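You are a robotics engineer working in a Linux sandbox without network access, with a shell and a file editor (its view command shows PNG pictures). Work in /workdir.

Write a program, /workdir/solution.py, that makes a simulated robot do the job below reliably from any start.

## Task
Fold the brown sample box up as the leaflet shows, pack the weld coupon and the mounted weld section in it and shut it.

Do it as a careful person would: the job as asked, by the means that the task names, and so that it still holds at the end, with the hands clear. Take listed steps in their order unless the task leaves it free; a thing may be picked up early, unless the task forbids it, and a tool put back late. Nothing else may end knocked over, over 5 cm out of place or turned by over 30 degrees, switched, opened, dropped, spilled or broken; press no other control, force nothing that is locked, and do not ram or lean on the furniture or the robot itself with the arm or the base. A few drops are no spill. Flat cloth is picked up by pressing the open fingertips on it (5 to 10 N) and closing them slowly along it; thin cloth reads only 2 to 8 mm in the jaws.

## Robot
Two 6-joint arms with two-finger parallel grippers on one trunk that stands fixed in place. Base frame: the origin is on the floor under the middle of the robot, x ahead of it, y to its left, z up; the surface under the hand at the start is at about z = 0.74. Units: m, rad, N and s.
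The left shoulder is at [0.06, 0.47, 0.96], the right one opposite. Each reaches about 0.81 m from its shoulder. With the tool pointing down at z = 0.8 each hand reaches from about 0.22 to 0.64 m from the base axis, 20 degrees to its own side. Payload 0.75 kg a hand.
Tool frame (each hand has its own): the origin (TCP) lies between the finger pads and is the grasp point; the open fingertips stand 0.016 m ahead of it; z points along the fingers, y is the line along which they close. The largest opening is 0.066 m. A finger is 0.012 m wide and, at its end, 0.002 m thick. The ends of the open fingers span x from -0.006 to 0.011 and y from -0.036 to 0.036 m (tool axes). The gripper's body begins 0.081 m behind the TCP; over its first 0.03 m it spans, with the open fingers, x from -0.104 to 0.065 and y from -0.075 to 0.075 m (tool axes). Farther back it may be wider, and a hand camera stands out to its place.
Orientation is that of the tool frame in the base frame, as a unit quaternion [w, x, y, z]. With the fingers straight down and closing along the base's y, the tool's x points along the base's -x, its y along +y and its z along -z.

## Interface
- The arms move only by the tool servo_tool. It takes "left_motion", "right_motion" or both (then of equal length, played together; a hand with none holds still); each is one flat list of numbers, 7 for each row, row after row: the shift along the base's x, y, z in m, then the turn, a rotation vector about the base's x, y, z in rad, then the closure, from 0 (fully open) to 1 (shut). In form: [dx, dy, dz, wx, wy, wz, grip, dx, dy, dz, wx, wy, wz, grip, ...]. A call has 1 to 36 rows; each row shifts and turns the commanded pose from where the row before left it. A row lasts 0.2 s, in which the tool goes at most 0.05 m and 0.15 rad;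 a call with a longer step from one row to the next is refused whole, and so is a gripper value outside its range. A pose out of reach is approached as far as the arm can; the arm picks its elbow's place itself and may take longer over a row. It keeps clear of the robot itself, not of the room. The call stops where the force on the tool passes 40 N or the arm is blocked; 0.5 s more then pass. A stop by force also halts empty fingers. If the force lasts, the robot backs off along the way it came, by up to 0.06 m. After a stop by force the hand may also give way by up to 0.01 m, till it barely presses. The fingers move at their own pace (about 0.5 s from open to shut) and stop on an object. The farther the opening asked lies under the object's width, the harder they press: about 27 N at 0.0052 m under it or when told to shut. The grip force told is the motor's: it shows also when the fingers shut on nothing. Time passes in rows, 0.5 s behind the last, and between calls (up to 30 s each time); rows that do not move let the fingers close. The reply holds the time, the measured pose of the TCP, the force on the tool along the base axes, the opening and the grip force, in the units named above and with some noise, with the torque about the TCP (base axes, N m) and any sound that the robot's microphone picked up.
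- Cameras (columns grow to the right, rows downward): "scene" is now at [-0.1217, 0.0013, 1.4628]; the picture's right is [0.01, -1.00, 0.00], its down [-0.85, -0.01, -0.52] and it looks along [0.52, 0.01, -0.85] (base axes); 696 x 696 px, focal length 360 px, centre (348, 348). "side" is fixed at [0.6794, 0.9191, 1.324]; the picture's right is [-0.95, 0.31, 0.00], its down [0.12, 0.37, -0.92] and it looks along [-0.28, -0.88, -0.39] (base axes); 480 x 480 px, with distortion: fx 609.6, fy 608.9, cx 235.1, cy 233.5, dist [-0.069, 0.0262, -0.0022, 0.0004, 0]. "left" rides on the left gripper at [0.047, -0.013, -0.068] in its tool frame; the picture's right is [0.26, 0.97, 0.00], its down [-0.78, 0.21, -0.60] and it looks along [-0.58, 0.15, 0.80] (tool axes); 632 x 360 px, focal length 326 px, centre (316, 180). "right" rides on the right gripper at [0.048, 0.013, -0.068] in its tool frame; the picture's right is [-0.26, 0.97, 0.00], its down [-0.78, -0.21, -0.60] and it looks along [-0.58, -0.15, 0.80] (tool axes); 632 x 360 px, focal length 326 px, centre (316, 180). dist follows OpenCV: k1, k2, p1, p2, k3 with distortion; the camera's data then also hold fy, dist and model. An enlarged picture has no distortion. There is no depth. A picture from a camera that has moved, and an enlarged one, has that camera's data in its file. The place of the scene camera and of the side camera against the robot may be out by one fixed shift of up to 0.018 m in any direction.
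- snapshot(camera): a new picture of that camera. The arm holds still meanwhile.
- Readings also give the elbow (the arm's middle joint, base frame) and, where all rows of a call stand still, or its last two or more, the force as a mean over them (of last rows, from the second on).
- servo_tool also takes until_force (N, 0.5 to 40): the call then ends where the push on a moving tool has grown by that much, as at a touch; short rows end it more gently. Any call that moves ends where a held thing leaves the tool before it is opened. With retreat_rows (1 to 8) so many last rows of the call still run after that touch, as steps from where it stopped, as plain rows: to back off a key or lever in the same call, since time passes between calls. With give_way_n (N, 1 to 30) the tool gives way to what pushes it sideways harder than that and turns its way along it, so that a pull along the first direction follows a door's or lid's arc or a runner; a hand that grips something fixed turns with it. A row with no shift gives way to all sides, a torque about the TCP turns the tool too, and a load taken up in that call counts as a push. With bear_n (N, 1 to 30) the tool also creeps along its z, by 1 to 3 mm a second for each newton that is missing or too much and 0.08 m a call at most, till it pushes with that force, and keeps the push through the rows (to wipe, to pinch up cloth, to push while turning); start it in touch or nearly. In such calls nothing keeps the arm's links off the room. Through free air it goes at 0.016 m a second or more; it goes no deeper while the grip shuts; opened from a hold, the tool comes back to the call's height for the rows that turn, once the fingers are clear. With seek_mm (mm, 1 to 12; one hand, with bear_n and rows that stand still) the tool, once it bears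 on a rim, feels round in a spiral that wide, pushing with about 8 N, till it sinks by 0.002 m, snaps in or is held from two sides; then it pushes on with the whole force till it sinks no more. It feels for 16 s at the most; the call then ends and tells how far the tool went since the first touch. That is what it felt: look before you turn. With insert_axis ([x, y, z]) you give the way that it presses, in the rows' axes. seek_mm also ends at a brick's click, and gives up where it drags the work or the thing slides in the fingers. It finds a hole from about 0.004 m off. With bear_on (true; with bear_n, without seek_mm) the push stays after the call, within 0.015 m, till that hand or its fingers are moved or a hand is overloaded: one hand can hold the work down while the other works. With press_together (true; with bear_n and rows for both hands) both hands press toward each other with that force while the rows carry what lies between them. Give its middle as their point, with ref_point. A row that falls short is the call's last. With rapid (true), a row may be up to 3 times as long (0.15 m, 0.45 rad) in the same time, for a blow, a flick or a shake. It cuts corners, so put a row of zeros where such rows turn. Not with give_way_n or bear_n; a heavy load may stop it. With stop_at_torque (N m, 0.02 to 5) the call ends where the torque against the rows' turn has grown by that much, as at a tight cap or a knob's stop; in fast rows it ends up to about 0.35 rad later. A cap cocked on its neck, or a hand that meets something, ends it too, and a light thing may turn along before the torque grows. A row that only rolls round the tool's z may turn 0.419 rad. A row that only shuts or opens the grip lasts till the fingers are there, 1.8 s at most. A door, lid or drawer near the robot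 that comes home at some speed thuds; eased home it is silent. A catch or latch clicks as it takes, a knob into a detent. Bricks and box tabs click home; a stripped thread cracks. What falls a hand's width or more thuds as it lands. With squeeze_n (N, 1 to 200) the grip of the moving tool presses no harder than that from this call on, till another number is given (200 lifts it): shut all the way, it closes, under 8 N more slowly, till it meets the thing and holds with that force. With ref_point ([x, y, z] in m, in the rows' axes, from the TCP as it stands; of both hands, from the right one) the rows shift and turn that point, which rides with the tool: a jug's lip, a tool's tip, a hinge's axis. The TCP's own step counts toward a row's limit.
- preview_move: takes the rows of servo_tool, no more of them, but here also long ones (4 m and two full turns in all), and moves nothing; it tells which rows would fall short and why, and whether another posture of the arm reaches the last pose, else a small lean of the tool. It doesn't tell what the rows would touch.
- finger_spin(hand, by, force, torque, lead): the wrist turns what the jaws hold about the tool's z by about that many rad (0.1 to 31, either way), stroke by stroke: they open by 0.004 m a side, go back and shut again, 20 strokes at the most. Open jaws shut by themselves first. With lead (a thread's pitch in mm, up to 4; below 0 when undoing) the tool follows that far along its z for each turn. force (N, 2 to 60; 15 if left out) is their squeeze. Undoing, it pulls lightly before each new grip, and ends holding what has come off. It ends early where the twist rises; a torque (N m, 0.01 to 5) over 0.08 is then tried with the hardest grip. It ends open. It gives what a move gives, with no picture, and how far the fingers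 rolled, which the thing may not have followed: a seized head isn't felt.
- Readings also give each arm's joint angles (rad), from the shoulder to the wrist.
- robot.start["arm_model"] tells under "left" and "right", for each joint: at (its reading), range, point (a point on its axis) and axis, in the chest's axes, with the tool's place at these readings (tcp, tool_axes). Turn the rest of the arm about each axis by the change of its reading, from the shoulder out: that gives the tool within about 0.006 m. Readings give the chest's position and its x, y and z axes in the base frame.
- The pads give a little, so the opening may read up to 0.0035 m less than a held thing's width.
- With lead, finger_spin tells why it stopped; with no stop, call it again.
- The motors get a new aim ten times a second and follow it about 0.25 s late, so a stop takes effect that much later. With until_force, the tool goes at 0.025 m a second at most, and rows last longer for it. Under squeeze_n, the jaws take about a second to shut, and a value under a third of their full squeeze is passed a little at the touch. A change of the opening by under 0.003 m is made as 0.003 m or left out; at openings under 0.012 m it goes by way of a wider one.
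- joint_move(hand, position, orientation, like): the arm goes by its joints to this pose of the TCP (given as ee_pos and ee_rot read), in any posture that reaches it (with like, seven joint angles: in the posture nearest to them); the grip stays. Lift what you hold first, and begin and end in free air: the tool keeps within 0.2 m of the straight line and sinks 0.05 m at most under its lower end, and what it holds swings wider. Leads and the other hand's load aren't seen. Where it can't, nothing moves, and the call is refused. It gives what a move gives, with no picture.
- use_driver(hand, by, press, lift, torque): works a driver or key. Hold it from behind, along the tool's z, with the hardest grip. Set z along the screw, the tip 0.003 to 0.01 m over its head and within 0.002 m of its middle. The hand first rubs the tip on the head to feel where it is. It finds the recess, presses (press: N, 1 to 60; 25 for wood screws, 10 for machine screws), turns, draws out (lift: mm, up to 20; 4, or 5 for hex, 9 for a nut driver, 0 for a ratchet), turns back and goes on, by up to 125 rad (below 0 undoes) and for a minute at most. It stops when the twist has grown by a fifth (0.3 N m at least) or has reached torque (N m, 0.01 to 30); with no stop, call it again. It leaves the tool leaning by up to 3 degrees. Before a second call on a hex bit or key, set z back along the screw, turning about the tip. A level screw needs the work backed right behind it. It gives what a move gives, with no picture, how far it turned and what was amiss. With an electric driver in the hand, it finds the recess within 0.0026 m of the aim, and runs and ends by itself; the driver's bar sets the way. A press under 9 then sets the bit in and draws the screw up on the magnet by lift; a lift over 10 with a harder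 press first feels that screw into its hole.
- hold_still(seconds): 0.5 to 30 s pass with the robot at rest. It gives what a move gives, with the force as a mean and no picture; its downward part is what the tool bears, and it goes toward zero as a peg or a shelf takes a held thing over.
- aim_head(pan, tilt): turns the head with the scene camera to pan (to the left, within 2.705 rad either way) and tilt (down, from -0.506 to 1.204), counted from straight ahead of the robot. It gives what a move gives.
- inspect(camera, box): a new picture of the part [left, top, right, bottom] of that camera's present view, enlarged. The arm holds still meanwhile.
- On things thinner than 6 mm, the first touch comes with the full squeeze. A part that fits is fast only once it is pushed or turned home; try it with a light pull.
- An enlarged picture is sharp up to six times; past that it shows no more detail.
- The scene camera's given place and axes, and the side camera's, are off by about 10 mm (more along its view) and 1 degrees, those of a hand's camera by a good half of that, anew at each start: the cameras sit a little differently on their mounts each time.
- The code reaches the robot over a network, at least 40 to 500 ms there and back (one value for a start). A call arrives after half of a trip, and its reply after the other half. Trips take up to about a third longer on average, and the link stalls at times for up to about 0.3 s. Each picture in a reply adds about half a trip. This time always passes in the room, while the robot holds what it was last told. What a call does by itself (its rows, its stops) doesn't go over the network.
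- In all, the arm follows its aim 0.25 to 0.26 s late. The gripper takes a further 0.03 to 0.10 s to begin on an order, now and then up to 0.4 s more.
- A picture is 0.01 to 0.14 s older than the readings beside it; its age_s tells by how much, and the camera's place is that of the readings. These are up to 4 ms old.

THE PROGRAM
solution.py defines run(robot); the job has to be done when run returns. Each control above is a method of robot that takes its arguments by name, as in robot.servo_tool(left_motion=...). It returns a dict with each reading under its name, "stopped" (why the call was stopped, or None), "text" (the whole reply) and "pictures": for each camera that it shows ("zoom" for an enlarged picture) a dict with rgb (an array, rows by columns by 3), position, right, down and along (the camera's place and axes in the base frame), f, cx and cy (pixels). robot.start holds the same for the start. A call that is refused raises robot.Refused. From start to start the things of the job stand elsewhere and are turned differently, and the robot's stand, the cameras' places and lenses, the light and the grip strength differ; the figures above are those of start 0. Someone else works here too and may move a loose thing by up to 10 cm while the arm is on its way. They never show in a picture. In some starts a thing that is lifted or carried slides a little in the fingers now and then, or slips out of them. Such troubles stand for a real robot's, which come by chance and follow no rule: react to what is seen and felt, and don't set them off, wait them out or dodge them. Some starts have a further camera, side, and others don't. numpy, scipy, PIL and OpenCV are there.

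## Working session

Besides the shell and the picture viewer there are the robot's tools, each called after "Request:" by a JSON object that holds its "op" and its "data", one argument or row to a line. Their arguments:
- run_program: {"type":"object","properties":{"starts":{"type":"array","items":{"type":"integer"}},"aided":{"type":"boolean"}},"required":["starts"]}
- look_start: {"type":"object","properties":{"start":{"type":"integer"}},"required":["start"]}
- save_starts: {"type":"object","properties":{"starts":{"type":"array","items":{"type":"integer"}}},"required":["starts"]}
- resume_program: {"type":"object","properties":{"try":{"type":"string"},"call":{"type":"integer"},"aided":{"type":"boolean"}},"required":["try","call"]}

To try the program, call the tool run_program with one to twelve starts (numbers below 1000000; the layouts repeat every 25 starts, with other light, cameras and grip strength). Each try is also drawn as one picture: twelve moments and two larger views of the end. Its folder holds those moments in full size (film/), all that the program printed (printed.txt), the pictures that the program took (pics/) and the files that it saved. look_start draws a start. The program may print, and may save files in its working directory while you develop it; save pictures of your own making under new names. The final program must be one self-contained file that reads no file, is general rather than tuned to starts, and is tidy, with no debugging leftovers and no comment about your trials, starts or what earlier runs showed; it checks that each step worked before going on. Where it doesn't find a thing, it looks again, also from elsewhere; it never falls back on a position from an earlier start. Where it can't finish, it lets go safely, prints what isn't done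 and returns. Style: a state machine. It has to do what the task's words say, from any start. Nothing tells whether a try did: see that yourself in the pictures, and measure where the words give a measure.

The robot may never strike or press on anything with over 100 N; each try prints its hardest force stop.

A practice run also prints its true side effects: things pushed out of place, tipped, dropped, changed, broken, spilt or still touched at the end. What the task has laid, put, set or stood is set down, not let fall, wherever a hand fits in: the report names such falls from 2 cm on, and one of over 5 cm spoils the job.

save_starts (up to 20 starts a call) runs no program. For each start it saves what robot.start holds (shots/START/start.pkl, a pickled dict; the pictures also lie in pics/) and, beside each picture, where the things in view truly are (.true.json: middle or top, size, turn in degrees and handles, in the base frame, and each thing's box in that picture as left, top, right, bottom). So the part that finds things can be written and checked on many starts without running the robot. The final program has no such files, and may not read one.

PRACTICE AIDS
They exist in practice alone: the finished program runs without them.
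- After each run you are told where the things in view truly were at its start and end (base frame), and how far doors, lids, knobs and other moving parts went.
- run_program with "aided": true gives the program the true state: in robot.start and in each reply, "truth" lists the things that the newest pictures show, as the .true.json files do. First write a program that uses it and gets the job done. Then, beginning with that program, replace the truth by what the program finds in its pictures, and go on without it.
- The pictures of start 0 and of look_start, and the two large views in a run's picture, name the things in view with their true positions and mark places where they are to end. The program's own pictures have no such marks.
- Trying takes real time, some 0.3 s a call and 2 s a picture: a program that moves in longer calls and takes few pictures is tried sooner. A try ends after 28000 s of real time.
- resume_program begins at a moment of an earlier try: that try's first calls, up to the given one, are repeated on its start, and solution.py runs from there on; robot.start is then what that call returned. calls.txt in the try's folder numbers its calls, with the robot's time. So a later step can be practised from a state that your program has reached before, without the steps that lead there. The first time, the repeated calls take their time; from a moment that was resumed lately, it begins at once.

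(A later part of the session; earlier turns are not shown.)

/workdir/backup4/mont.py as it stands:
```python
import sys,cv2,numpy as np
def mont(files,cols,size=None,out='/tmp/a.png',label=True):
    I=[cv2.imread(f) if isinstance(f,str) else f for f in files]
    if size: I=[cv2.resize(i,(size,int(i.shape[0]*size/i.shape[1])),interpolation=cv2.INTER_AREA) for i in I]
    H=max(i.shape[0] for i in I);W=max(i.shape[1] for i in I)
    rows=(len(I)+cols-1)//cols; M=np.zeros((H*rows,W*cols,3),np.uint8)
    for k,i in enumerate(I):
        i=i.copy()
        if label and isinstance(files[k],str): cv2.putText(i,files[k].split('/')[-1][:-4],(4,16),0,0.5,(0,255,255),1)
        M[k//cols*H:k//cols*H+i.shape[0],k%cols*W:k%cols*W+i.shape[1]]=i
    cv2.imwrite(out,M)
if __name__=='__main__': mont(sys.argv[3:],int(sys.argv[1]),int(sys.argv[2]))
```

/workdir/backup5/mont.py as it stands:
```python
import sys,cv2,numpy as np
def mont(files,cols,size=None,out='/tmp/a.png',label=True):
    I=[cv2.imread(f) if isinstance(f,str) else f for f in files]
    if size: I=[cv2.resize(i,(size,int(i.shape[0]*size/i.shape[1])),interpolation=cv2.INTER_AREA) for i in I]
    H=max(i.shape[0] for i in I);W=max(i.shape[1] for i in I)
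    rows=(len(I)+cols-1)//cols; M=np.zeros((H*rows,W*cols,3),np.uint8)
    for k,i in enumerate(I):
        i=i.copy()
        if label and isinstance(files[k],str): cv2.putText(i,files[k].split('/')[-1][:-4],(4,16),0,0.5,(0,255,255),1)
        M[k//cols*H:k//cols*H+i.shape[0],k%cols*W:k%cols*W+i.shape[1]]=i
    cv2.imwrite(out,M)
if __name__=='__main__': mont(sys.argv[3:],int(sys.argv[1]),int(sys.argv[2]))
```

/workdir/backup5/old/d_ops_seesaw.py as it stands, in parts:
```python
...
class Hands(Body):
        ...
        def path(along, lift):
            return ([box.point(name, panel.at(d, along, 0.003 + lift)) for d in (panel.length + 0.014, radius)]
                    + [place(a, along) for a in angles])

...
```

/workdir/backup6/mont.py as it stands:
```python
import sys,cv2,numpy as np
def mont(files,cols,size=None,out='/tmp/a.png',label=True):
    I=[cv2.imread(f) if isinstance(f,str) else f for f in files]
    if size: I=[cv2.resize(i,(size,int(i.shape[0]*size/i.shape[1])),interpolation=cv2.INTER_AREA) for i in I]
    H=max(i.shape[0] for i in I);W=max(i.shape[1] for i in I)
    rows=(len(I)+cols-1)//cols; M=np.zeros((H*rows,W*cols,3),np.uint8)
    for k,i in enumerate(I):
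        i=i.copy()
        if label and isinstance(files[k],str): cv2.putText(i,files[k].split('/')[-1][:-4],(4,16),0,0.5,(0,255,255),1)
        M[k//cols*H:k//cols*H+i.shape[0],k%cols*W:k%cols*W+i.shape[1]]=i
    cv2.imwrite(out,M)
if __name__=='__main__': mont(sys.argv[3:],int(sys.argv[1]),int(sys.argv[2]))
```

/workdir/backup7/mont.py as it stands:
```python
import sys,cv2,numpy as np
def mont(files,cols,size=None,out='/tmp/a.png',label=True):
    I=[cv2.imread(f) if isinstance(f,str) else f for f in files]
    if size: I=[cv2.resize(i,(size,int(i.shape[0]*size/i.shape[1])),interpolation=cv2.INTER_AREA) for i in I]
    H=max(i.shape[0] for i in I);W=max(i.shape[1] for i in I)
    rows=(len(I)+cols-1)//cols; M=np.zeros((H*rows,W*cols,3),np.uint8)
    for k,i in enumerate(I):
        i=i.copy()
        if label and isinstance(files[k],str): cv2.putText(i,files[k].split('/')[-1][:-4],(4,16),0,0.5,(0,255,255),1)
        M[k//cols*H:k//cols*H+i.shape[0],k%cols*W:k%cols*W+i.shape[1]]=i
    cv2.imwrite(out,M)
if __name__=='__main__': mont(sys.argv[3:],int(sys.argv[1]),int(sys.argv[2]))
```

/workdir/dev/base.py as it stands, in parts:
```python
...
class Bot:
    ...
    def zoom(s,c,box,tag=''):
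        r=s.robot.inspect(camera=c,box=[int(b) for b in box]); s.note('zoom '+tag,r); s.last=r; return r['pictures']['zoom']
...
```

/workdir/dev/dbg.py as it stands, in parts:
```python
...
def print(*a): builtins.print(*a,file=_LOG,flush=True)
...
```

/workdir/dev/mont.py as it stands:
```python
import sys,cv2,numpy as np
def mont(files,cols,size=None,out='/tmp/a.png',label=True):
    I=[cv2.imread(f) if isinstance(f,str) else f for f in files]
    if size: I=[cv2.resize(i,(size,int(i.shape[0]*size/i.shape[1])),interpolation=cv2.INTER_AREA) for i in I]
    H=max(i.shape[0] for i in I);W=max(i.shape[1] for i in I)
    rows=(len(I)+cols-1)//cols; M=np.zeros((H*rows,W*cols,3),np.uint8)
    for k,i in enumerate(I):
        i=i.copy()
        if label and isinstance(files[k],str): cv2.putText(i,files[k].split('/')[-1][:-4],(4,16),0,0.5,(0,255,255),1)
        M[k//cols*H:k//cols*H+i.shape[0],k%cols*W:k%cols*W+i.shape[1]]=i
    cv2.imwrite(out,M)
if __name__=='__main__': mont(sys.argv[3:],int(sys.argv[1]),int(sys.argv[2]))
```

```bash
cd /workdir; grep -n "45 N\|stopped" runs/073_start243/calls.txt | cut -c1-200 | tail; awk '$0~/inspect|snapshot/' runs/073_start246/calls.txt | cut -c1-60 | head -70 | tr '\n' ';'; echo; tail -n 130 runs/073_start243/calls.txt | cut -c1-170 | head -100; cat dev/x_resume.py | head -60
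```

```text
3 4.9 s snapshot;4 5.2 s inspect;5 5.9 s inspect;6 6.3 s inspect;7 7.5 s inspect;8 8.2 s inspect;11 15.2 s snapshot;14 19.5 s snapshot;17 24.8 s snapshot;20 31.9 s snapshot;23 40.2 s snapshot;26 44.6 s snapshot;29 51.0 s snapshot;32 55.3 s snapshot;38 75.5 s snapshot;41 80.2 s snapshot;44 85.3 s snapshot;47 94.0 s snapshot;50 101.5 s snapshot;53 107.7 s snapshot;56 112.8 s snapshot;59 118.1 s snapshot;61 123.7 s inspect;62 124.5 s inspect;63 129.3 s inspect;64 130.7 s inspect;65 131.1 s inspect;66 134.1 s inspect;67 135.3 s inspect;69 141.8 s inspect;95 184.3 s inspect;96 184.8 s inspect;98 200.4 s inspect;137 268.4 s inspect;138 269.0 s inspect;140 283.4 s inspect;142 285.5 s snapshot;157 309.1 s inspect;158 309.5 s inspect;159 313.0 s inspect;161 323.3 s inspect;163 325.4 s snapshot;166 330.6 s inspect;167 331.0 s inspect;168 333.8 s inspect;170 344.9 s inspect;172 347.0 s snapshot;185 371.0 s inspect;186 371.3 s inspect;187 374.3 s inspect;189 385.5 s inspect;196 401.1 s inspect;197 401.8 s inspect;199 410.9 s inspect;235 474.4 s inspect;236 474.9 s inspect;238 489.2 s inspect;270 540.5 s inspect;271 541.0 s inspect;274 556.4 s inspect;302 609.0 s inspect;303 609.5 s inspect;305 617.5 s inspect;314 635.2 s inspect;315 635.9 s inspect;317 645.4 s inspect;333 681.7 s inspect;334 682.2 s inspect;336 692.0 s inspect;372 749.9 s inspect;
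496 1012.6 s servo_tool
497 1014.1 s servo_tool
498 1015.7 s servo_tool
499 1017.2 s servo_tool
500 1018.8 s servo_tool
501 1019.9 s servo_tool
502 1020.8 s servo_tool
503 1021.7 s servo_tool
504 1022.7 s servo_tool
505 1023.6 s servo_tool
506 1024.6 s servo_tool
507 1033.1 s hold_still
508 1035.9 s servo_tool
509 1037.4 s servo_tool
510 1039.8 s servo_tool
511 1041.1 s servo_tool
512 1048.9 s servo_tool
513 1050.1 s servo_tool
514 1050.1 s inspect
515 1050.5 s inspect
516 1058.8 s servo_tool
517 1058.8 s inspect
518 1061.7 s servo_tool
519 1062.6 s servo_tool
520 1064.2 s servo_tool
521 1065.1 s servo_tool
522 1066.3 s servo_tool
523 1067.2 s servo_tool
524 1068.2 s servo_tool
525 1070.1 s servo_tool
526 1071.2 s servo_tool
527 1072.6 s servo_tool
528 1073.8 s servo_tool
529 1074.7 s servo_tool
530 1075.7 s servo_tool
531 1077.0 s servo_tool
532 1078.2 s servo_tool
533 1079.7 s servo_tool
534 1081.2 s servo_tool
535 1082.8 s servo_tool
536 1084.3 s servo_tool
537 1085.9 s servo_tool
538 1086.9 s servo_tool
539 1088.3 s servo_tool
540 1090.0 s servo_tool
541 1091.4 s servo_tool
542 1096.0 s servo_tool
543 1097.7 s servo_tool
544 1097.8 s inspect
545 1098.2 s inspect
546 1101.7 s inspect
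547 1109.9 s servo_tool
548 1110.9 s servo_tool
549 1111.8 s servo_tool
550 1113.6 s servo_tool
551 1113.6 s inspect
552 1114.0 s inspect
553 1117.0 s inspect
554 1123.8 s servo_tool
555 1124.8 s servo_tool
556 1125.7 s servo_tool
557 1127.5 s servo_tool
558 1127.5 s inspect
559 1127.9 s inspect
560 1130.8 s inspect
561 1137.9 s servo_tool
562 1138.8 s servo_tool
563 1140.0 s servo_tool
564 1140.0 s inspect
565 1140.3 s inspect
566 1143.4 s inspect
567 1149.9 s servo_tool
568 1150.9 s servo_tool
569 1151.8 s servo_tool
570 1151.8 s inspect
571 1152.2 s inspect
572 1155.3 s inspect
573 1162.0 s servo_tool
574 1162.9 s servo_tool
575 1163.9 s servo_tool
576 1163.9 s inspect
577 1164.3 s inspect
578 1167.3 s inspect
579 1174.2 s servo_tool
580 1175.1 s servo_tool
581 1176.1 s servo_tool
582 1176.1 s inspect
583 1176.5 s inspect
584 1179.9 s inspect
585 1187.5 s servo_tool
586 1188.4 s servo_tool
587 1189.3 s servo_tool
588 1191.1 s servo_tool
589 1191.2 s inspect
590 1191.5 s inspect
591 1194.8 s inspect
592 1202.8 s servo_tool
593 1203.8 s servo_tool
594 1204.7 s servo_tool
595 1204.8 s inspect

CAL={'what':'cal','n':64,'fault':np.array([6.508120596236662e-05, -0.004232150762968556, -0.004455007469196358, -0.00917292790816455, 0.008685731734149507, -0.0004988403061438634]),'faults':{'left':np.array([0.014061413536460092, -0.000416398919549635, 0.0014514912956455068, -0.03287388658688806, -0.017736158729291025, 0.010674360782322099, -0.0015917880020757983, 0.0013400237933924863, -0.0007564343257819542, 0.0033055317549796916, -0.005497917491618243, -0.00038515928755869223, -0.000129300345929845, -6.458953172822741e-05, -0.0013310827750896799, 0.002333251888796185, 4.744179161700145e-05]),'right':np.array([-0.022475401823396458, -0.005937011694996432, -0.00023970101872909877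, 0.08207800752794747, -0.02721580059432182, -0.04052114656955005, 0.0015813327949216682, -0.0011448854536994127, -8.086803731821112e-05, 0.0022749197044984104, 0.004708859806071126, 6.574753381988526e-05, 0.00019824942226468275, 0.0009580727082353737, 0.0014233005590124689, 0.00235909739717711, -0.0001800935387708729])},'place':[0.43949373436050093,0.03990457345762611,2.887245107560357],'gauge':[0.004901993286870354,0.000721687007155955,0.005481718702619709],'edges':np.array([[-1.0, 0.0, 0.235], [-0.006493383418547481, 0.9999789177636595, -0.581779776366274], [-0.9999774791626717, -0.006711271672976098, 0.2757523652213336]]),'things':[np.array([[0.64766500535183, 0.10996801598284284, 0.74], [0.7276528209643413, 0.10857182346786015, 1.005], [0.7476497748674691, 0.10822277533911448, 1.005], [0.8406356105170135, 0.10659970154044712, 0.74], [0.6403349946481709, -0.30996801598284146, 0.74], [0.7203228102606822, -0.31136420849782415, 1.005], [0.7403197641638101, -0.3117132566265698, 1.005], [0.8333055998133545, -0.3133363304252372, 0.74]])],'colours':{'table':np.array([83.75093078613281, 96.4912109375, 110.32633972167969]),'low':-0.08578698188066483,'span':0.19550532042980195}}
_work2=Packer.work
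def work(s):
    s.left-=1
    if s.left<0: return None
    return _work2(s)
Packer.work=work
def survey(s):
    c,e=CAL,s.eyes; s.left=4; keep(**c)
    for h,a in s.hands.arms.items(): a.calibrate(c['faults'][h])
    e.wide=View(s.hands.robot.snapshot(camera='scene')['pictures']['scene']); e.fault=c['fault']; e.gauge=Place(*c['gauge'])
    e.colours=Colours.__new__(Colours); vars(e.colours).update(c['colours'])
    s.fixtures=Room(c['edges'],[Solid(t,1) for t in c['things']]); s.calibrated=True
    r=s.hands.robot; e.fault=c['fault']; e.view(NEARBY); s.place=e.gauge.then(r.place()); s.box=Box({**dict.fromkeys(TRAY,90.0),**r.angles()}); print('start',r.news())
    s.tries['tabs']=4
    return s.look
Packer.survey=survey
```

```bash
cd /workdir; python3 - <<'E'
import sys,glob,cv2
sys.path.insert(0,'dev')
from mont import mont
def P(s,ns): return [f'runs/073_start{s}/pics/{n:03d}_zoom.png' for n in ns]
L=[l.split() for l in open('runs/073_start246/calls.txt') if 'inspect' in l]
ns=[int(l[0]) for l in L]
sec=[n for n in ns if n-1 in ns and n-2 not in ns and n>130]
print(sec)
mont(P(246,sec[:15]),5,390,'/tmp/a.png')
mont(P(243,[515,517,545,552]),4,480,'/tmp/b.png')
E
sed -n 195,312p solution.py; sed -n 411,568p solution.py; ls runs/073_start243; cat dev/mkres2.py | head -30; cat dev/dbg.py | head -70
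```

```text
[138, 158, 167, 186, 197, 236, 271, 303, 315, 334, 373, 406, 416, 437, 449, 469, 480, 502, 538, 549, 588, 598, 636, 647, 667, 679, 700, 713, 753, 756]

# ---------------------------------------------------------------- the box's shape

CARD, FLEX = 0.0028, 7.0


class Panel:
    """One panel of the flat blank, in mm about the floor's middle, with y toward the lid."""

    def __init__(self, parent, out, hinge, corners):
        self.parent, self.out = parent, np.array([*out, 0.0])
        self.axis = np.cross(self.out, UP)
        self.corners = np.array([(x, y, 0.0) for x, y in corners]) * MM
        self.hinge = self.out * hinge * MM
        self.hinge = self.hinge + self.axis * np.mean(self.corners @ self.axis)
        self.length = np.max((self.corners - self.hinge) @ self.out)
        self.width = np.ptp(self.corners @ self.axis)
        self.rim = np.mean((self.corners - self.hinge)[(self.corners - self.hinge) @ self.out > self.length - MM] @ self.axis)
        self.solid = Solid(np.vstack([self.corners + UP * CARD / 2, self.corners - UP * CARD / 2]), 1)
        middle = self.corners.mean(0)
        self.points = np.vstack([outline_points(middle + (self.corners - middle) * k, step)
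                                 for k, step in ((1, 0.007), (0.65, 0.014), (0.3, 0.014))])

    def at(self, out, along=0.0, up=0.0):
        return self.hinge + self.out * out + self.axis * along + UP * up


def make_panels():
    def mirrored(half):
        return half + [(-x, y) for x, y in reversed(half)]

    panels = {
        "floor": Panel(None, (0, 1), 0, mirrored([(91.5, -81.5), (91.5, 81.5)])),
        "front wall": Panel("floor", (0, -1), 81.5, mirrored([(93, -129.6), (93, -81.5)])),
        "wall top": Panel("front wall", (0, -1), 129.6, mirrored([(89, -136.3), (89, -129.6)])),
        "inner wall": Panel("wall top", (0, -1), 136.3, mirrored(
            [(33.5, -181.2), (33.5, -184.4), (69, -184.4), (69, -181.2), (86.4, -181.2), (89, -136.3)])),
        "back wall": Panel("floor", (0, 1), 81.5, mirrored([(91.5, 81.5), (91.5, 129.7)])),
        "lid": Panel("back wall", (0, 1), 129.7, mirrored([(87.5, 129.7), (87.5, 282.6)])),
        "flap": Panel("lid", (0, 1), 282.6, mirrored([(81.9, 282.6), (70.5, 322.5)]))}
    for name, s in (("right", 1), ("left", -1)):
        def add(part, parent, out, hinge, corners):
            panels[f"{name} {part}"] = Panel(parent, out, hinge, [(s * x, y) for x, y in corners][::s])

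        add("side", "floor", (s, 0), 91.5, [(91.5, -78.5), (139.8, -78.5), (139.8, 78.5), (91.5, 78.5)])
        add("front ear", f"{name} side", (0, -1), 78.3,
            [(95, -137.3), (128.2, -137.3), (137.8, -117.5), (137.8, -78.3), (95, -78.3)])
        add("back ear", f"{name} side", (0, 1), 78.3,
            [(95, 78.3), (137.8, 78.3), (137.8, 113.6), (127.7, 133.4), (95, 133.4)])
        add("wing", "lid", (s, 0), 87, [(87, 135.7), (94.7, 137.4), (103.5, 142.7), (111.2, 152.3), (118.8, 164.6),
                                        (126.9, 179.5), (126.9, 260.5), (87, 275.5)])
    return panels


PANELS = make_panels()
TRAY = ("front wall", "wall top", "inner wall", "right side", "left side", "right front ear", "left front ear")


class Box:
    """The box's shape with each crease folded by so many degrees, in a frame that stands under the floor's middle."""

    def __init__(self, angles=None, load=(), R=np.eye(3), p=UP * (TABLE + CARD / 2)):
        self.angles = {**{name: 0.0 for name in PANELS if name != "floor"}, **(angles or {})}
        self.load, self.frames = load, {"floor": (R, p)}

    def folded(self, angles):
        return Box({**self.angles, **angles}, self.load, *self.frames["floor"])

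    def creased(self, name, top):
        """The box as it springs back after this crease has been folded so far."""
        splayed = {ear: -12 for ear, panel in PANELS.items() if panel.parent == name and "ear" in ear}
        return self.folded({name: 0.63 * (top - 14), **splayed})

    @property
    def rolled(self):
        return bool(self.angles["front wall"] > 80 and self.angles["wall top"] + self.angles["inner wall"] > 165)

    @property
    def shut(self):
        return bool(self.angles["back wall"] > 80 and self.angles["back wall"] + self.angles["lid"] > 175)

    def turned(self, name, angle):
        """The box with its front raised by this angle about one of the creases behind the floor."""
        back, pivot = turn(0, -rad(angle)), self.point(name, PANELS[name].hinge)
        R, p = self.frames["floor"]
        return Box(self.angles, self.load, back @ R, pivot + back @ (p - pivot))

    def rocked(self, angle):
        """The box as it is with the raised lid pressed down by this angle: the crease gives, then the tray rises."""
        give = min(angle, FLEX)
        first = np.clip(self.angles["back wall"], 0, angle - give)
        return self.folded({"lid": self.angles["lid"] - give}).turned("back wall", first).turned("lid", angle - give - first)

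    def tipped(self, angle):
        """The box as it is with the back wall flat on the table and the tray turned up by this angle."""
        return self.folded({"back wall": angle}).turned("back wall", angle)

    def at(self, place):
        """The box in the base's frame."""
        R, p = self.frames["floor"]
        return Box(self.angles, [place.world(points) for points in self.load], place.R @ R, place.world(p))

    def frame(self, name):
        if name not in self.frames:
            panel = PANELS[name]
            R, p = self.frame(panel.parent)
            fold = rot(panel.axis * rad(self.angles[name]))
            self.frames[name] = R @ fold, p + R @ (panel.hinge - fold @ panel.hinge)
        return self.frames[name]

    def point(self, name, flat_point):
        R, p = self.frame(name)
        return flat_point @ R.T + p

    def cloud(self, names=PANELS):
        return np.vstack([np.zeros((0, 3)), *(self.point(name, PANELS[name].points) for name in names), *self.load])


class Arm:
    """One arm. Goals are for a point on the tool, in the work's frame; the command leads them by what friction and load take."""

    def __init__(self, hand, reply):
        self.hand, self.point, self.work, self.faults = hand, TIP, Place(), np.zeros(17)
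        self.read(reply)
        self.grip = float(np.clip(1 - self.width / OPENING, 0, 1))
        self.restart()

    def read(self, reply):
        w, x, y, z = reply[self.hand + "_ee_rot"]
        self.reading = np.array(reply[self.hand + "_ee_pos"]), Rotation.from_quat([x, y, z, w]).as_matrix()
        self.p, self.R = truly(self.hand, self.faults, *self.reading)
        self.q = inverse(self.hand, *self.reading)
        self.force, self.width = np.array(reply[self.hand + "_force"]), reply[self.hand + "_gripper_width"]

    def calibrate(self, faults):
        self.goal = truly(self.hand, faults, *as_read(self.hand, self.faults, *self.goal))
        self.faults = faults
        self.p, self.R = truly(self.hand, faults, *self.reading)

    def restart(self):
        """Reckons anew what the arm is commanded to, from where it rests and what it bears."""
        self.goal, self.push, self.lag, self.bias = (self.p, self.R), np.zeros(3), np.zeros(6), np.zeros(6)
        self.command = self.command_for(self.q, -UP * max(0, self.force[2] - 3))

    def command_for(self, q, push):
        p, R = as_read(self.hand, self.faults, *self.goal)
        weight = weight_torque(self.hand, q)
        lead = ((STICTION + LOAD_STICTION * abs(weight)) * self.lag - SAG * weight
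                + jacobian(self.hand, q, p + R @ self.point)[:3].T @ push / STIFFNESS)
        lead = self.bias + jacobian(self.hand, q, p) @ lead
        return p + lead[:3], rot(lead[3:]) @ R

    @property
    def tip(self):
        return self.work.local(self.p + self.R @ self.point)

    @property
    def aim(self):
        return self.work.local(self.goal[0] + self.goal[1] @ self.point)

    @property
    def error(self):
        return self.tip - self.aim

    @property
    def holds_item(self):
        return self.grip > 0.9 and self.width > 0.015

    def register(self):
        """In free air, takes what is left of the error as a mistake about the pose that the robot was commanded to."""
        self.command = (self.command[0] + self.p - self.goal[0], self.command[1] @ self.goal[1].T @ self.R)
        self.goal = (self.p, self.R)

    def anchor(self, mask=np.eye(3)):
        """Takes the place where the tool has been stopped as its goal."""
        self.goal = (self.goal[0] + self.work.R @ mask @ self.error, self.goal[1])

    def correct(self, gain=0.9, mask=np.eye(3)):
        twist = rotvec(self.goal[1] @ self.R.T) * gain
        self.bias = self.bias + np.r_[-gain * self.work.R @ mask @ self.error - np.cross(twist, self.R @ self.point), twist]

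    def joint_way(self, goals, grip):
        """Waypoints that carry the arm through these joint angles, along straight lines in joint space."""
        poses = [forward(self.hand, q)[:2] for q in joint_steps([inverse(self.hand, *self.goal), *goals])]
        return [dict(to=self.work.local(p + R @ self.point), R=self.work.R.T @ R, grip=grip, step=0.05)
                for p, R in poses]

    def rows(self, way):
        """Rows for a list of waypoints, each with its waypoint's number and the state after it.

        A waypoint may give to, R, grip and push, and step or rows to pace it.
        """
        rows = []
        q = inverse(self.hand, *self.goal)
        for number, w in enumerate(way):
            R, push, grip = self.goal[1], self.push, self.grip
            start = self.goal[0] + R @ self.point
            shift = self.work.R @ (w["to"] - self.aim) if "to" in w else np.zeros(3)
            swing = rotvec(self.work.R @ w["R"] @ R.T) if "R" in w else np.zeros(3)
            n = int(max(w.get("rows", 1), np.ceil(np.linalg.norm(shift) / w.get("step", 0.04) - 1e-6),
                        np.ceil(np.linalg.norm(swing) / 0.13 - 1e-6)))
            for k in np.arange(1, n + 1) / n:
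                tip, Rk = start + shift * k, rot(swing * k) @ R
                self.goal = (tip - Rk @ self.point, Rk)
                self.push = push + (w.get("push", push) - push) * k
                self.grip = grip + (w.get("grip", grip) - grip) * k
                before, q = q, inverse(self.hand, *self.goal)
                self.lag = np.clip(self.lag + (q - before) / 0.003, -1, 1)
                if "heading" in w:
                    motion = np.linalg.pinv(jacobian(self.hand, q, tip), 0.01) @ np.r_[self.work.R @ w["heading"], 0, 0, 0]
                    self.lag = np.clip(motion * 2, -1, 1)
                command = self.command_for(q, self.work.R @ self.push)
                d, r = command[0] - self.command[0], rotvec(command[1] @ self.command[1].T)
                parts = int(max(1, np.ceil(np.linalg.norm(d) / 0.0495), np.ceil(np.linalg.norm(r) / 0.149)))
                self.command = command
                rows += [([*d / parts, *r / parts, np.clip(self.grip, 0, 1)], number, (self.goal, self.push, self.grip))] * parts
        return rows


class Body:
    """Both arms, and the calls that move them."""

    def __init__(self, robot):
        self.robot = robot
        self.arms = {hand: Arm(hand, robot.start) for hand in HANDS}
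        self.heard_click = False

    def move(self, ways, holding=False, retries=4, **options):
        """Plays the hands' waypoints together. Card that merely brushes both fingers and then leaves them does not end the move."""
        rows = {hand: self.arms[hand].rows(way) for hand, way in ways.items()}
        count = max(map(len, rows.values())) + 1
        for r in rows.values():
            r += [([0.0] * 6 + r[-1][0][6:], *r[-1][1:])] * (count - len(r))
        for first in range(0, count, 36):
            reply = self.robot.servo_tool(**{hand + "_motion": [float(x) for row in r[first:first + 36] for x in row[0]]
                                             for hand, r in rows.items()}, **options)
            self.update(reply)
            if not reply["stopped"]:
                continue
            row, rest = re.search(r"row (\d+).*the held thing left", reply["stopped"]), {}
            for hand, arm in self.arms.items():
                last, bias = dict(to=arm.aim, R=arm.work.R.T @ arm.goal[1], grip=arm.grip, push=arm.push), arm.bias
                arm.restart()
                if row and retries and not holding:
                    arm.bias, rest[hand] = bias, [last]
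                    if hand in ways:
                        _, number, (arm.goal, arm.push, arm.grip) = rows[hand][min(first + int(row[1]), count) - 1]
                        rest[hand] = ways[hand][number:] + [last]
            if not rest:
                raise Trouble(reply["stopped"])
            return self.move(rest, holding, retries - 1, **options)

    def update(self, reply):
        for arm in self.arms.values():
            arm.read(reply)
        self.heard_click |= "click" in reply["text"]

    def settle(self, *hands, within=0.001, tries=3):
        for _ in range(tries):
            astray = [hand for hand in hands if np.linalg.norm(self.arms[hand].error) > within]
            if not astray:
                return
            for hand in astray:
                self.arms[hand].correct()
            self.move({hand: [{}] for hand in astray})

    def wait(self, seconds):
        self.update(self.robot.hold_still(seconds=seconds))


# ---------------------------------------------------------------- choosing how to hold the hands

HOVER, WORST = 0.10, 8.0
HOME = {hand: inverse(hand, np.array([0.27, s * 0.42, 1.03]), frame(-UP, np.array([s * 0.2, 1.0, 0.0])))
        for hand, s in (("left", 1), ("right", -1))}

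calls.txt
film
film.png
pics
printed.txt
solution.py
"""mkres2.py CALRUN JOBS 'angles dict' [python] -> x_resume.py (calibration from another run of the same start)"""
import sys,subprocess
run,jobs,angles=sys.argv[1:4]
subprocess.run(['python3','mkres.py',run,'100',jobs,*(sys.argv[4:] or ['pass'])])
s=open('x_resume.py').read()
i=s.index("r.T.update("); j=s.index("; s.place=e.gauge",i)
s=s[:i]+"e.fault=c['fault']; e.view(NEARBY)"+s[j:]
s=s.replace("s.box=Box(r.angles())",f"s.box=Box({{**{angles},**r.angles()}}); print('start',r.news())")
open('x_resume.py','w').write(s)


import builtins, pickle, time
_LOG=open('out.txt','w')
def print(*a): builtins.print(*a,file=_LOG,flush=True)
np.set_printoptions(precision=3,suppress=True,linewidth=200)
TN={'lid flap':'flap','right lid wing':'right wing','left lid wing':'left wing'}
SHORT={'right side':'Rs','left side':'Ls','right front ear':'Rfe','left front ear':'Lfe','right back ear':'Rbe','left back ear':'Lbe','front wall':'fw','wall top':'wt','inner wall':'iw','back wall':'bw','lid':'lid','right wing':'Rw','left wing':'Lw','flap':'fl'}
class Spy:
    """wraps robot: logs calls, keeps the latest truth"""
    def __init__(s,robot):
        s.r=robot; s.start=robot.start; s.Refused=robot.Refused; s.T={}; s.n=0; s.shown={}; s.tag=''; s.quiet=False; s.ref=None; s._sc=None; s.note('start',{},robot.start)
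    def note(s,name,k,r):
        for t in r.get('truth',[]): s.T[t['name']]=t
        s.time=r.get('time_s',getattr(s,'time',0) if 'time' in vars(s) else 0)
        d={a:b for a,b in r.items() if a!='pictures'}; d['call']=name; d['tag']=s.tag
        d['pics']={c:{a:b for a,b in p.items() if a!='rgb'} for c,p in r.get('pictures',{}).items()}
        with open('log.pkl','ab') as f: pickle.dump(d,f)
        s.last=r
    def __getattr__(s,name):
        def call(**k):
            r=getattr(s.r,name)(**k); s.n+=1; s.note(name,k,r); return r
        return call
    def angles(s): return {TN.get(n[17:],n[17:]):t['now'] for n,t in s.T.items() if 'now' in t}
    def place(s):
        b=s.T['brown sample box']; P=Place(*b['centre'][:2],rad(b['yaw'])); A=[[0,0,0]]; B=[b['centre']]
        for k in ('right side','left side','front wall','back wall'):
            t=s.T.get('brown sample box '+k)
            if t and np.linalg.norm((P.world(PANELS[k].hinge)-t['pivot'])[:2])<0.0025: A.append(PANELS[k].hinge); B.append(t['pivot'])
        f=least_squares(lambda x:np.r_[(Place(*x).world(np.array(A))-B)[:,:2].ravel(),0.05*(x[2]-P.yaw)],[*P.p[:2],P.yaw]).x
        return Place(*f)
    def news(s,key='look'):
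        b=s.T.get('brown sample box')
        if not b: return ''
        d={SHORT[k]:v for k,v in s.angles().items()}; d['box']=(*np.round(np.array(b['centre'][:2])*1000).astype(int).tolist(),b['yaw'],b['tilt'])
        old=s.shown.setdefault(key,{}); out={k:v for k,v in d.items() if (v!=old.get(k) if k=='box' else abs(v-old.get(k,0))>0.9)}
        old.update(out); return ' '.join(f'{k}={v}' for k,v in out.items()).replace(', ',',')
def _ints(v): return '['+' '.join(str(int(round(x))) for x in v)+']'
_update=Body.update
def _logged(self,reply):
    import sys; hands=sys._getframe(1).f_locals.get('ways',())
    _update(self,reply); s=self.robot
    if not isinstance(s,Spy): return
    extra=[l for l in reply['text'].split('\n') if not l.startswith(('left_','right_','left joints','right joints','chest','head','time_s','stops so far'))]
    import inspect
    fr=[f.function for f in inspect.stack(0)[2:5] if f.function not in ('move','run','<module>')]
    print(s.n,'/'.join(fr[:1]),' | '.join(f"{h[0]}{_ints((A.tip-UP*TABLE)*1000)} e{_ints(A.error*1000)} F{_ints(A.force@A.work.R)}"+(f' w{A.width*1000:.0f}' if 0.002<A.width<0.064 else '') for h in hands for A in [self.arms[h]]),s.news('step'),' '.join(extra)[:160])
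Body.update=_logged
def desc(hand,k,place):
    z=k.R[:,2]; return f"{hand[0]} dir{deg(np.arctan2(z[1],z[0])):.0f} tilt{deg(np.arccos(-z[2])):.0f} q{_ints(deg(inverse(hand,place.world(k.tcps[0]),place.R@k.R)))}"
def pl(P): return f"({P.p[0]*1000:.0f},{P.p[1]*1000:.0f},{deg(P.yaw)%360:.0f})"
import os
if os.environ.get('FAKE'): Hands.meet_edge=lambda s,*a: None
def keep(what,**k):
    with open('state.pkl','ab') as f: pickle.dump(dict(what=what,**k),f)
def tup(P): return (*P.p[:2],P.yaw)
_work=Packer.work
def work(s):
    j,p,r=s.job,s.plan,s.hands.robot
    print(f"  do {r.n} t={r.time:.0f} cpu={time.process_time():.0f} {type(j).__name__} {j.name} {p.cost:.1f}",pl(s.place),'->'+pl(j.way[-1]) if j.way else '',*[desc(h,k,s.place)+' |' for h,k in p.strokes.items()])
    return _work(s)
Packer.work=work
_cal=Packer.calibrate
def calibrate(s):
    n=_cal(s); r=s.hands.robot
    if r.T: s.eyes.gauge=s.place.then(r.place().of(Place()))
    print('  calibrated',r.n,pl(s.place),pl(r.place()) if r.T else '',np.array(s.fixtures.edges).round(2).tolist(),[t.corners[[0,4],:2].round(2).tolist() for t in s.fixtures.things[1:]])
    keep('cal',n=r.n,fault=s.eyes.fault,faults={h:a.faults for h,a in s.hands.arms.items()},place=tup(s.place),gauge=tup(s.eyes.gauge) if r.T else None,edges=s.fixtures.edges,things=[t.corners for t in s.fixtures.things[1:]],colours=vars(s.eyes.colours))
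    return n
Packer.calibrate=calibrate[ WARN:0@0.009] global loadsave.cpp:275 findDecoder imread_('runs/073_start246/pics/138_zoom.png'): can't open/read file: check file path/integrity
[ WARN:0@0.010] global loadsave.cpp:275 findDecoder imread_('runs/073_start246/pics/158_zoom.png'): can't open/read file: check file path/integrity
[ WARN:0@0.029] global loadsave.cpp:275 findDecoder imread_('runs/073_start246/pics/186_zoom.png'): can't open/read file: check file path/integrity
[ WARN:0@0.029] global loadsave.cpp:275 findDecoder imread_('runs/073_start246/pics/197_zoom.png'): can't open/read file: check file path/integrity
[ WARN:0@0.029] global loadsave.cpp:275 findDecoder imread_('runs/073_start246/pics/236_zoom.png'): can't open/read file: check file path/integrity
[ WARN:0@0.029] global loadsave.cpp:275 findDecoder imread_('runs/073_start246/pics/271_zoom.png'): can't open/read file: check file path/integrity
[ WARN:0@0.029] global loadsave.cpp:275 findDecoder imread_('runs/073_start246/pics/303_zoom.png'): can't open/read file: check file path/integrity
[ WARN:0@0.045] global loadsave.cpp:275 findDecoder imread_('runs/073_start246/pics/334_zoom.png'): can't open/read file: check file path/integrity
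[ WARN:0@0.045] global loadsave.cpp:275 findDecoder imread_('runs/073_start246/pics/373_zoom.png'): can't open/read file: check file path/integrity
[ WARN:0@0.045] global loadsave.cpp:275 findDecoder imread_('runs/073_start246/pics/406_zoom.png'): can't open/read file: check file path/integrity
[ WARN:0@0.045] global loadsave.cpp:275 findDecoder imread_('runs/073_start246/pics/416_zoom.png'): can't open/read file: check file path/integrity
[ WARN:0@0.045] global loadsave.cpp:275 findDecoder imread_('runs/073_start246/pics/437_zoom.png'): can't open/read file: check file path/integrity
[ WARN:0@0.045] global loadsave.cpp:275 findDecoder imread_('runs/073_start246/pics/449_zoom.png'): can't open/read file: check file path/integrity
Traceback (most recent call last):
  File "<stdin>", line 9, in <module>
  File "/workdir/dev/mont.py", line 4, in mont
    if size: I=[cv2.resize(i,(size,int(i.shape[0]*size/i.shape[1])),interpolation=cv2.INTER_AREA) for i in I]
                                       ^^^^^^^
AttributeError: 'NoneType' object has no attribute 'shape'
```

View /tmp/a.png

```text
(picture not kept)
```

View /tmp/b.png

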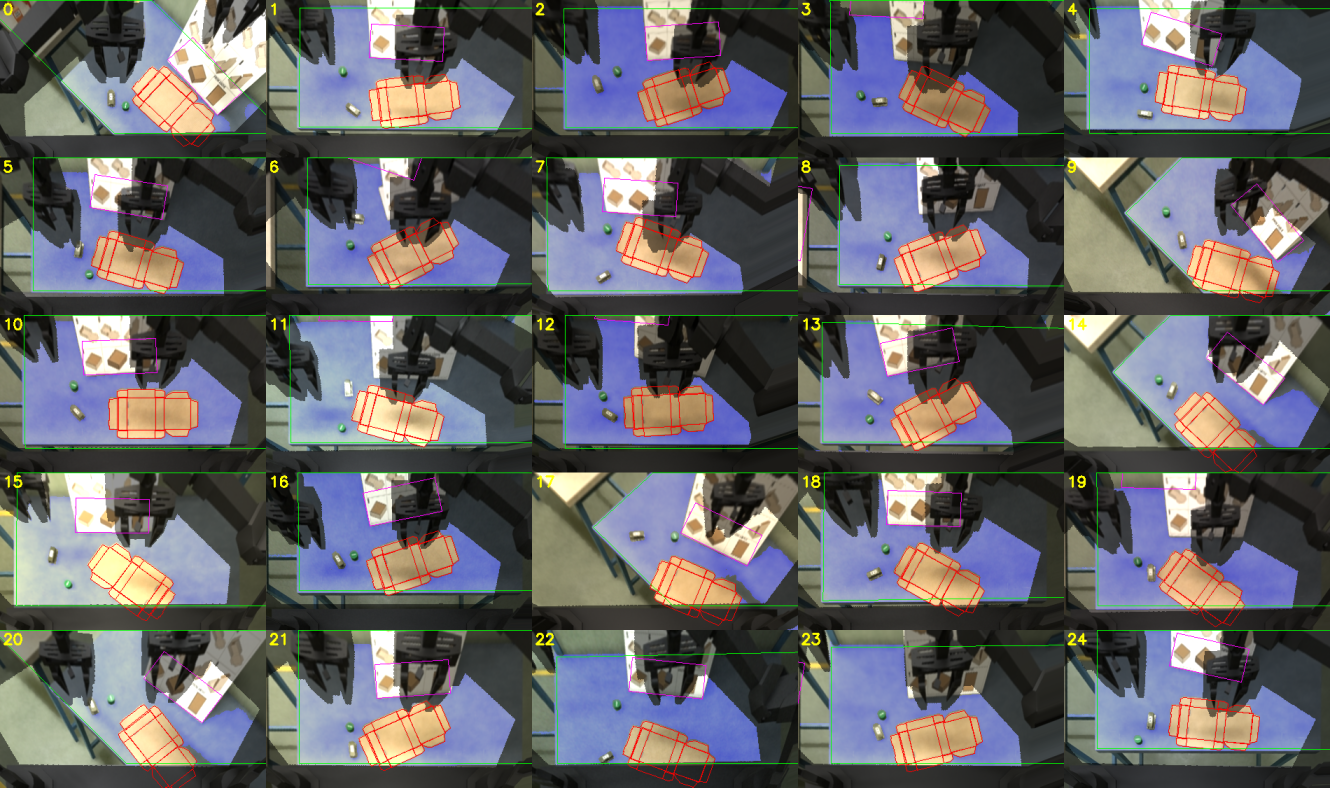

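```bash
cd /workdir; python3 - <<'E'
import sys,glob,cv2
sys.path.insert(0,'dev')
from mont import mont
def Z(s): return sorted(glob.glob(f'runs/073_start{s}/pics/*zoom.png'),key=lambda p:int(p.split('/')[-1].split('_')[0]))
def N(f): return int(f.split('/')[-1].split('_')[0])
z=Z(246); ns=[N(f) for f in z]; print(ns)
sec=[f for f in z if N(f)-1 in ns and N(f)-2 not in ns and N(f)>130]
mont(sec[:15],5,390,'/tmp/a.png')
z=Z(243); ns=[N(f) for f in z]; print(ns)
import re
ins=[int(l.split()[0]) for l in open('runs/073_start243/calls.txt') if 'inspect' in l]
m=dict(zip(ins,z)); print(len(ins),len(z))
mont([m[n] for n in (515,517,545,552)],4,480,'/tmp/b.png')
E
sed -n 708,796p solution.py
```

```text
[4, 5, 6, 7, 8, 78, 79, 80, 81, 83, 84, 85, 88, 118, 119, 122, 166, 167, 170, 188, 189, 190, 193, 198, 199, 200, 203, 219, 220, 221, 224, 231, 232, 235, 273, 274, 277, 310, 311, 315, 344, 345, 347, 357, 358, 360, 377, 378, 380, 418, 419, 421, 452, 453, 456, 463, 464, 467, 485, 486, 488, 498, 499, 502, 519, 520, 522, 530, 531, 533, 553, 554, 556, 590, 591, 594, 602, 603, 606, 642, 643, 645, 653, 654, 656, 692, 693, 695, 703, 704, 706, 723, 724, 726, 728, 736, 737, 738, 740, 757, 758, 759, 760, 762, 771, 772, 773, 774, 776, 812, 813, 815, 816]
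[6, 7, 8, 9, 10, 79, 80, 81, 83, 84, 85, 86, 89, 102, 103, 106, 134, 135, 138, 165, 166, 169, 182, 183, 187, 201, 202, 204, 240, 241, 244, 253, 254, 257, 296, 297, 299, 307, 308, 310, 326, 327, 330, 337, 338, 340, 356, 357, 360, 395, 396, 398, 427, 428, 431, 438, 439, 442, 460, 461, 463, 471, 472, 474, 491, 492, 494, 501, 502, 504, 524, 525, 528, 566, 567, 569, 596, 597, 598, 604, 605, 606, 611, 612, 613, 617, 618, 619, 623, 624, 625, 629, 630, 631, 636, 637, 638, 643, 644, 645, 649, 650, 651, 655, 656, 657, 662, 663, 664, 669, 670, 671, 675, 676, 677]
115 115
class Job:
    """A piece of work for a working hand and a holding hand, planned in the box's frame.

    The outcome is the box as it should be afterwards.
    Each of the phases names the steps of the worker's and of the holder's path that take place at the same time.
    An optional job may be left undone, since shutting the lid often does it too.
    """

    optional = False

    def __init__(self, outcome, workers, holders=None, phases=((slice(None), slice(None)),)):
        self.outcome, self.workers, self.holders, self.way = outcome, workers, holders, []
        gaps = np.full((len(workers.strokes), 1), np.inf)
        for steps, held in phases if holders else ():
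            reach = holders.extent(-AROUND, held)
            gaps = np.minimum(gaps, [-(reach + row).min(1) for row in workers.extent(AROUND, steps)])
        self.together = crowding(gaps - 0.008, 0.025).astype(np.float32)
        self.sweep = thinned(np.vstack([whole for choices in (workers, holders) if choices for whole, _ in choices.clouds]), 0.012)
        self.footprint = thinned(self.sweep[self.sweep[:, 2] < TABLE + 0.055] * [1, 1, 0] + UP * (TABLE + 0.005), 0.012)

    def room(self, room):
        """The room, with only those things in it that the hands have to keep off."""
        return room

    def standing(self, room, place):
        """The cost of the box itself standing here. Nothing is to lie under the low lid, which would lift the back wall."""
        return (crowding(room.gap(place.world(self.sweep)) - 0.002, 0.012) + crowding(room.inside(place.p) - 0.03, 0.05)
                + 3.5 * (room.gap(place.world(self.footprint)) < 0))

    def plan(self, room, *places, limit=WORST):
        """The best pair of strokes; the cost is infinite where there is none under the limit."""
        best, standing = Plan(), max(self.standing(room, place) for place in places)
        for hand in HANDS if standing < limit else ():
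            work, joints = self.workers.costs(hand, places, room, limit - standing)
            work += standing
            if work.min() >= limit:
                continue
            hold, held = np.zeros(1), np.broadcast_to(HOME[other(hand)], (1, 1, 3, 6))
            if self.holders:
                hold, held = self.holders.costs(other(hand), places, room, limit - work.min())
            rows, columns = np.flatnonzero(work < limit - hold.min()), np.flatnonzero(hold < limit - work.min())
            total = self.together[np.ix_(rows, columns)] + work[rows, None] + hold[columns]
            for end in (0, -1) if self.holders else ():
                a, b = (places[end].world(paths[:, end])[:, 1] for paths in (self.workers.paths[rows], self.holders.paths[columns]))
                uncrossed = (a[:, None] - b) * np.sign(SHOULDER[hand][1])
                total += crowding(uncrossed + 0.11, 0.06)
            while total.size and total.min() < limit:
                row, column = np.unravel_index(total.argmin(), total.shape)
                i, j = rows[row], columns[column]
                if not self.workers.checked[i]:
                    total[row] += self.workers.check_box(i)
                elif self.holders and not self.holders.checked[j]:
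                    total[:, column] += self.holders.check_box(j)
                elif arms_clear({hand: joints[i], other(hand): held[j]}, room):
                    limit = total[row, column]
                    best = Plan(limit, hand, self.workers.strokes[i], self.holders and self.holders.strokes[j])
                else:
                    total[row, column] = np.inf
        return best

    def lines_up(self, eyes, plan):
        """Whether a last look from close by finds the work where it should be."""
        return True

    def moved(self, place, plan):
        """The items that the job moves, as they should lie afterwards."""
        return []

    def give_up(self, hands, plan):
        """Lets go of the box in the middle of the work."""
        hands.move({hand: [dict(grip=stroke.grip, rows=3)] for hand, stroke in plan.strokes.items()})
        hands.let_go(*plan.strokes)

    def best_place(self, room, choices, limit=WORST):
        """Of these places, in the order of their own costs, the one where the job goes best even if the box ends up a little off."""
        best = (limit, None)
        for place, extra in choices:
            if extra >= best[0]:
                break
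            cost = self.plan(room, place, limit=best[0] - extra).cost
            for shift in ((0.01, 0, 0.04), (-0.01, 0, -0.04), (0, 0.012, -0.04), (0, -0.012, 0.04)):
                if cost + extra < best[0]:
                    off = Place(*(np.r_[place.p[:2], place.yaw] + shift))
                    cost = max(cost, self.plan(room, off, limit=best[0] - extra).cost)
            if cost + extra < best[0]:
                best = (cost + extra, place)
        return best
```

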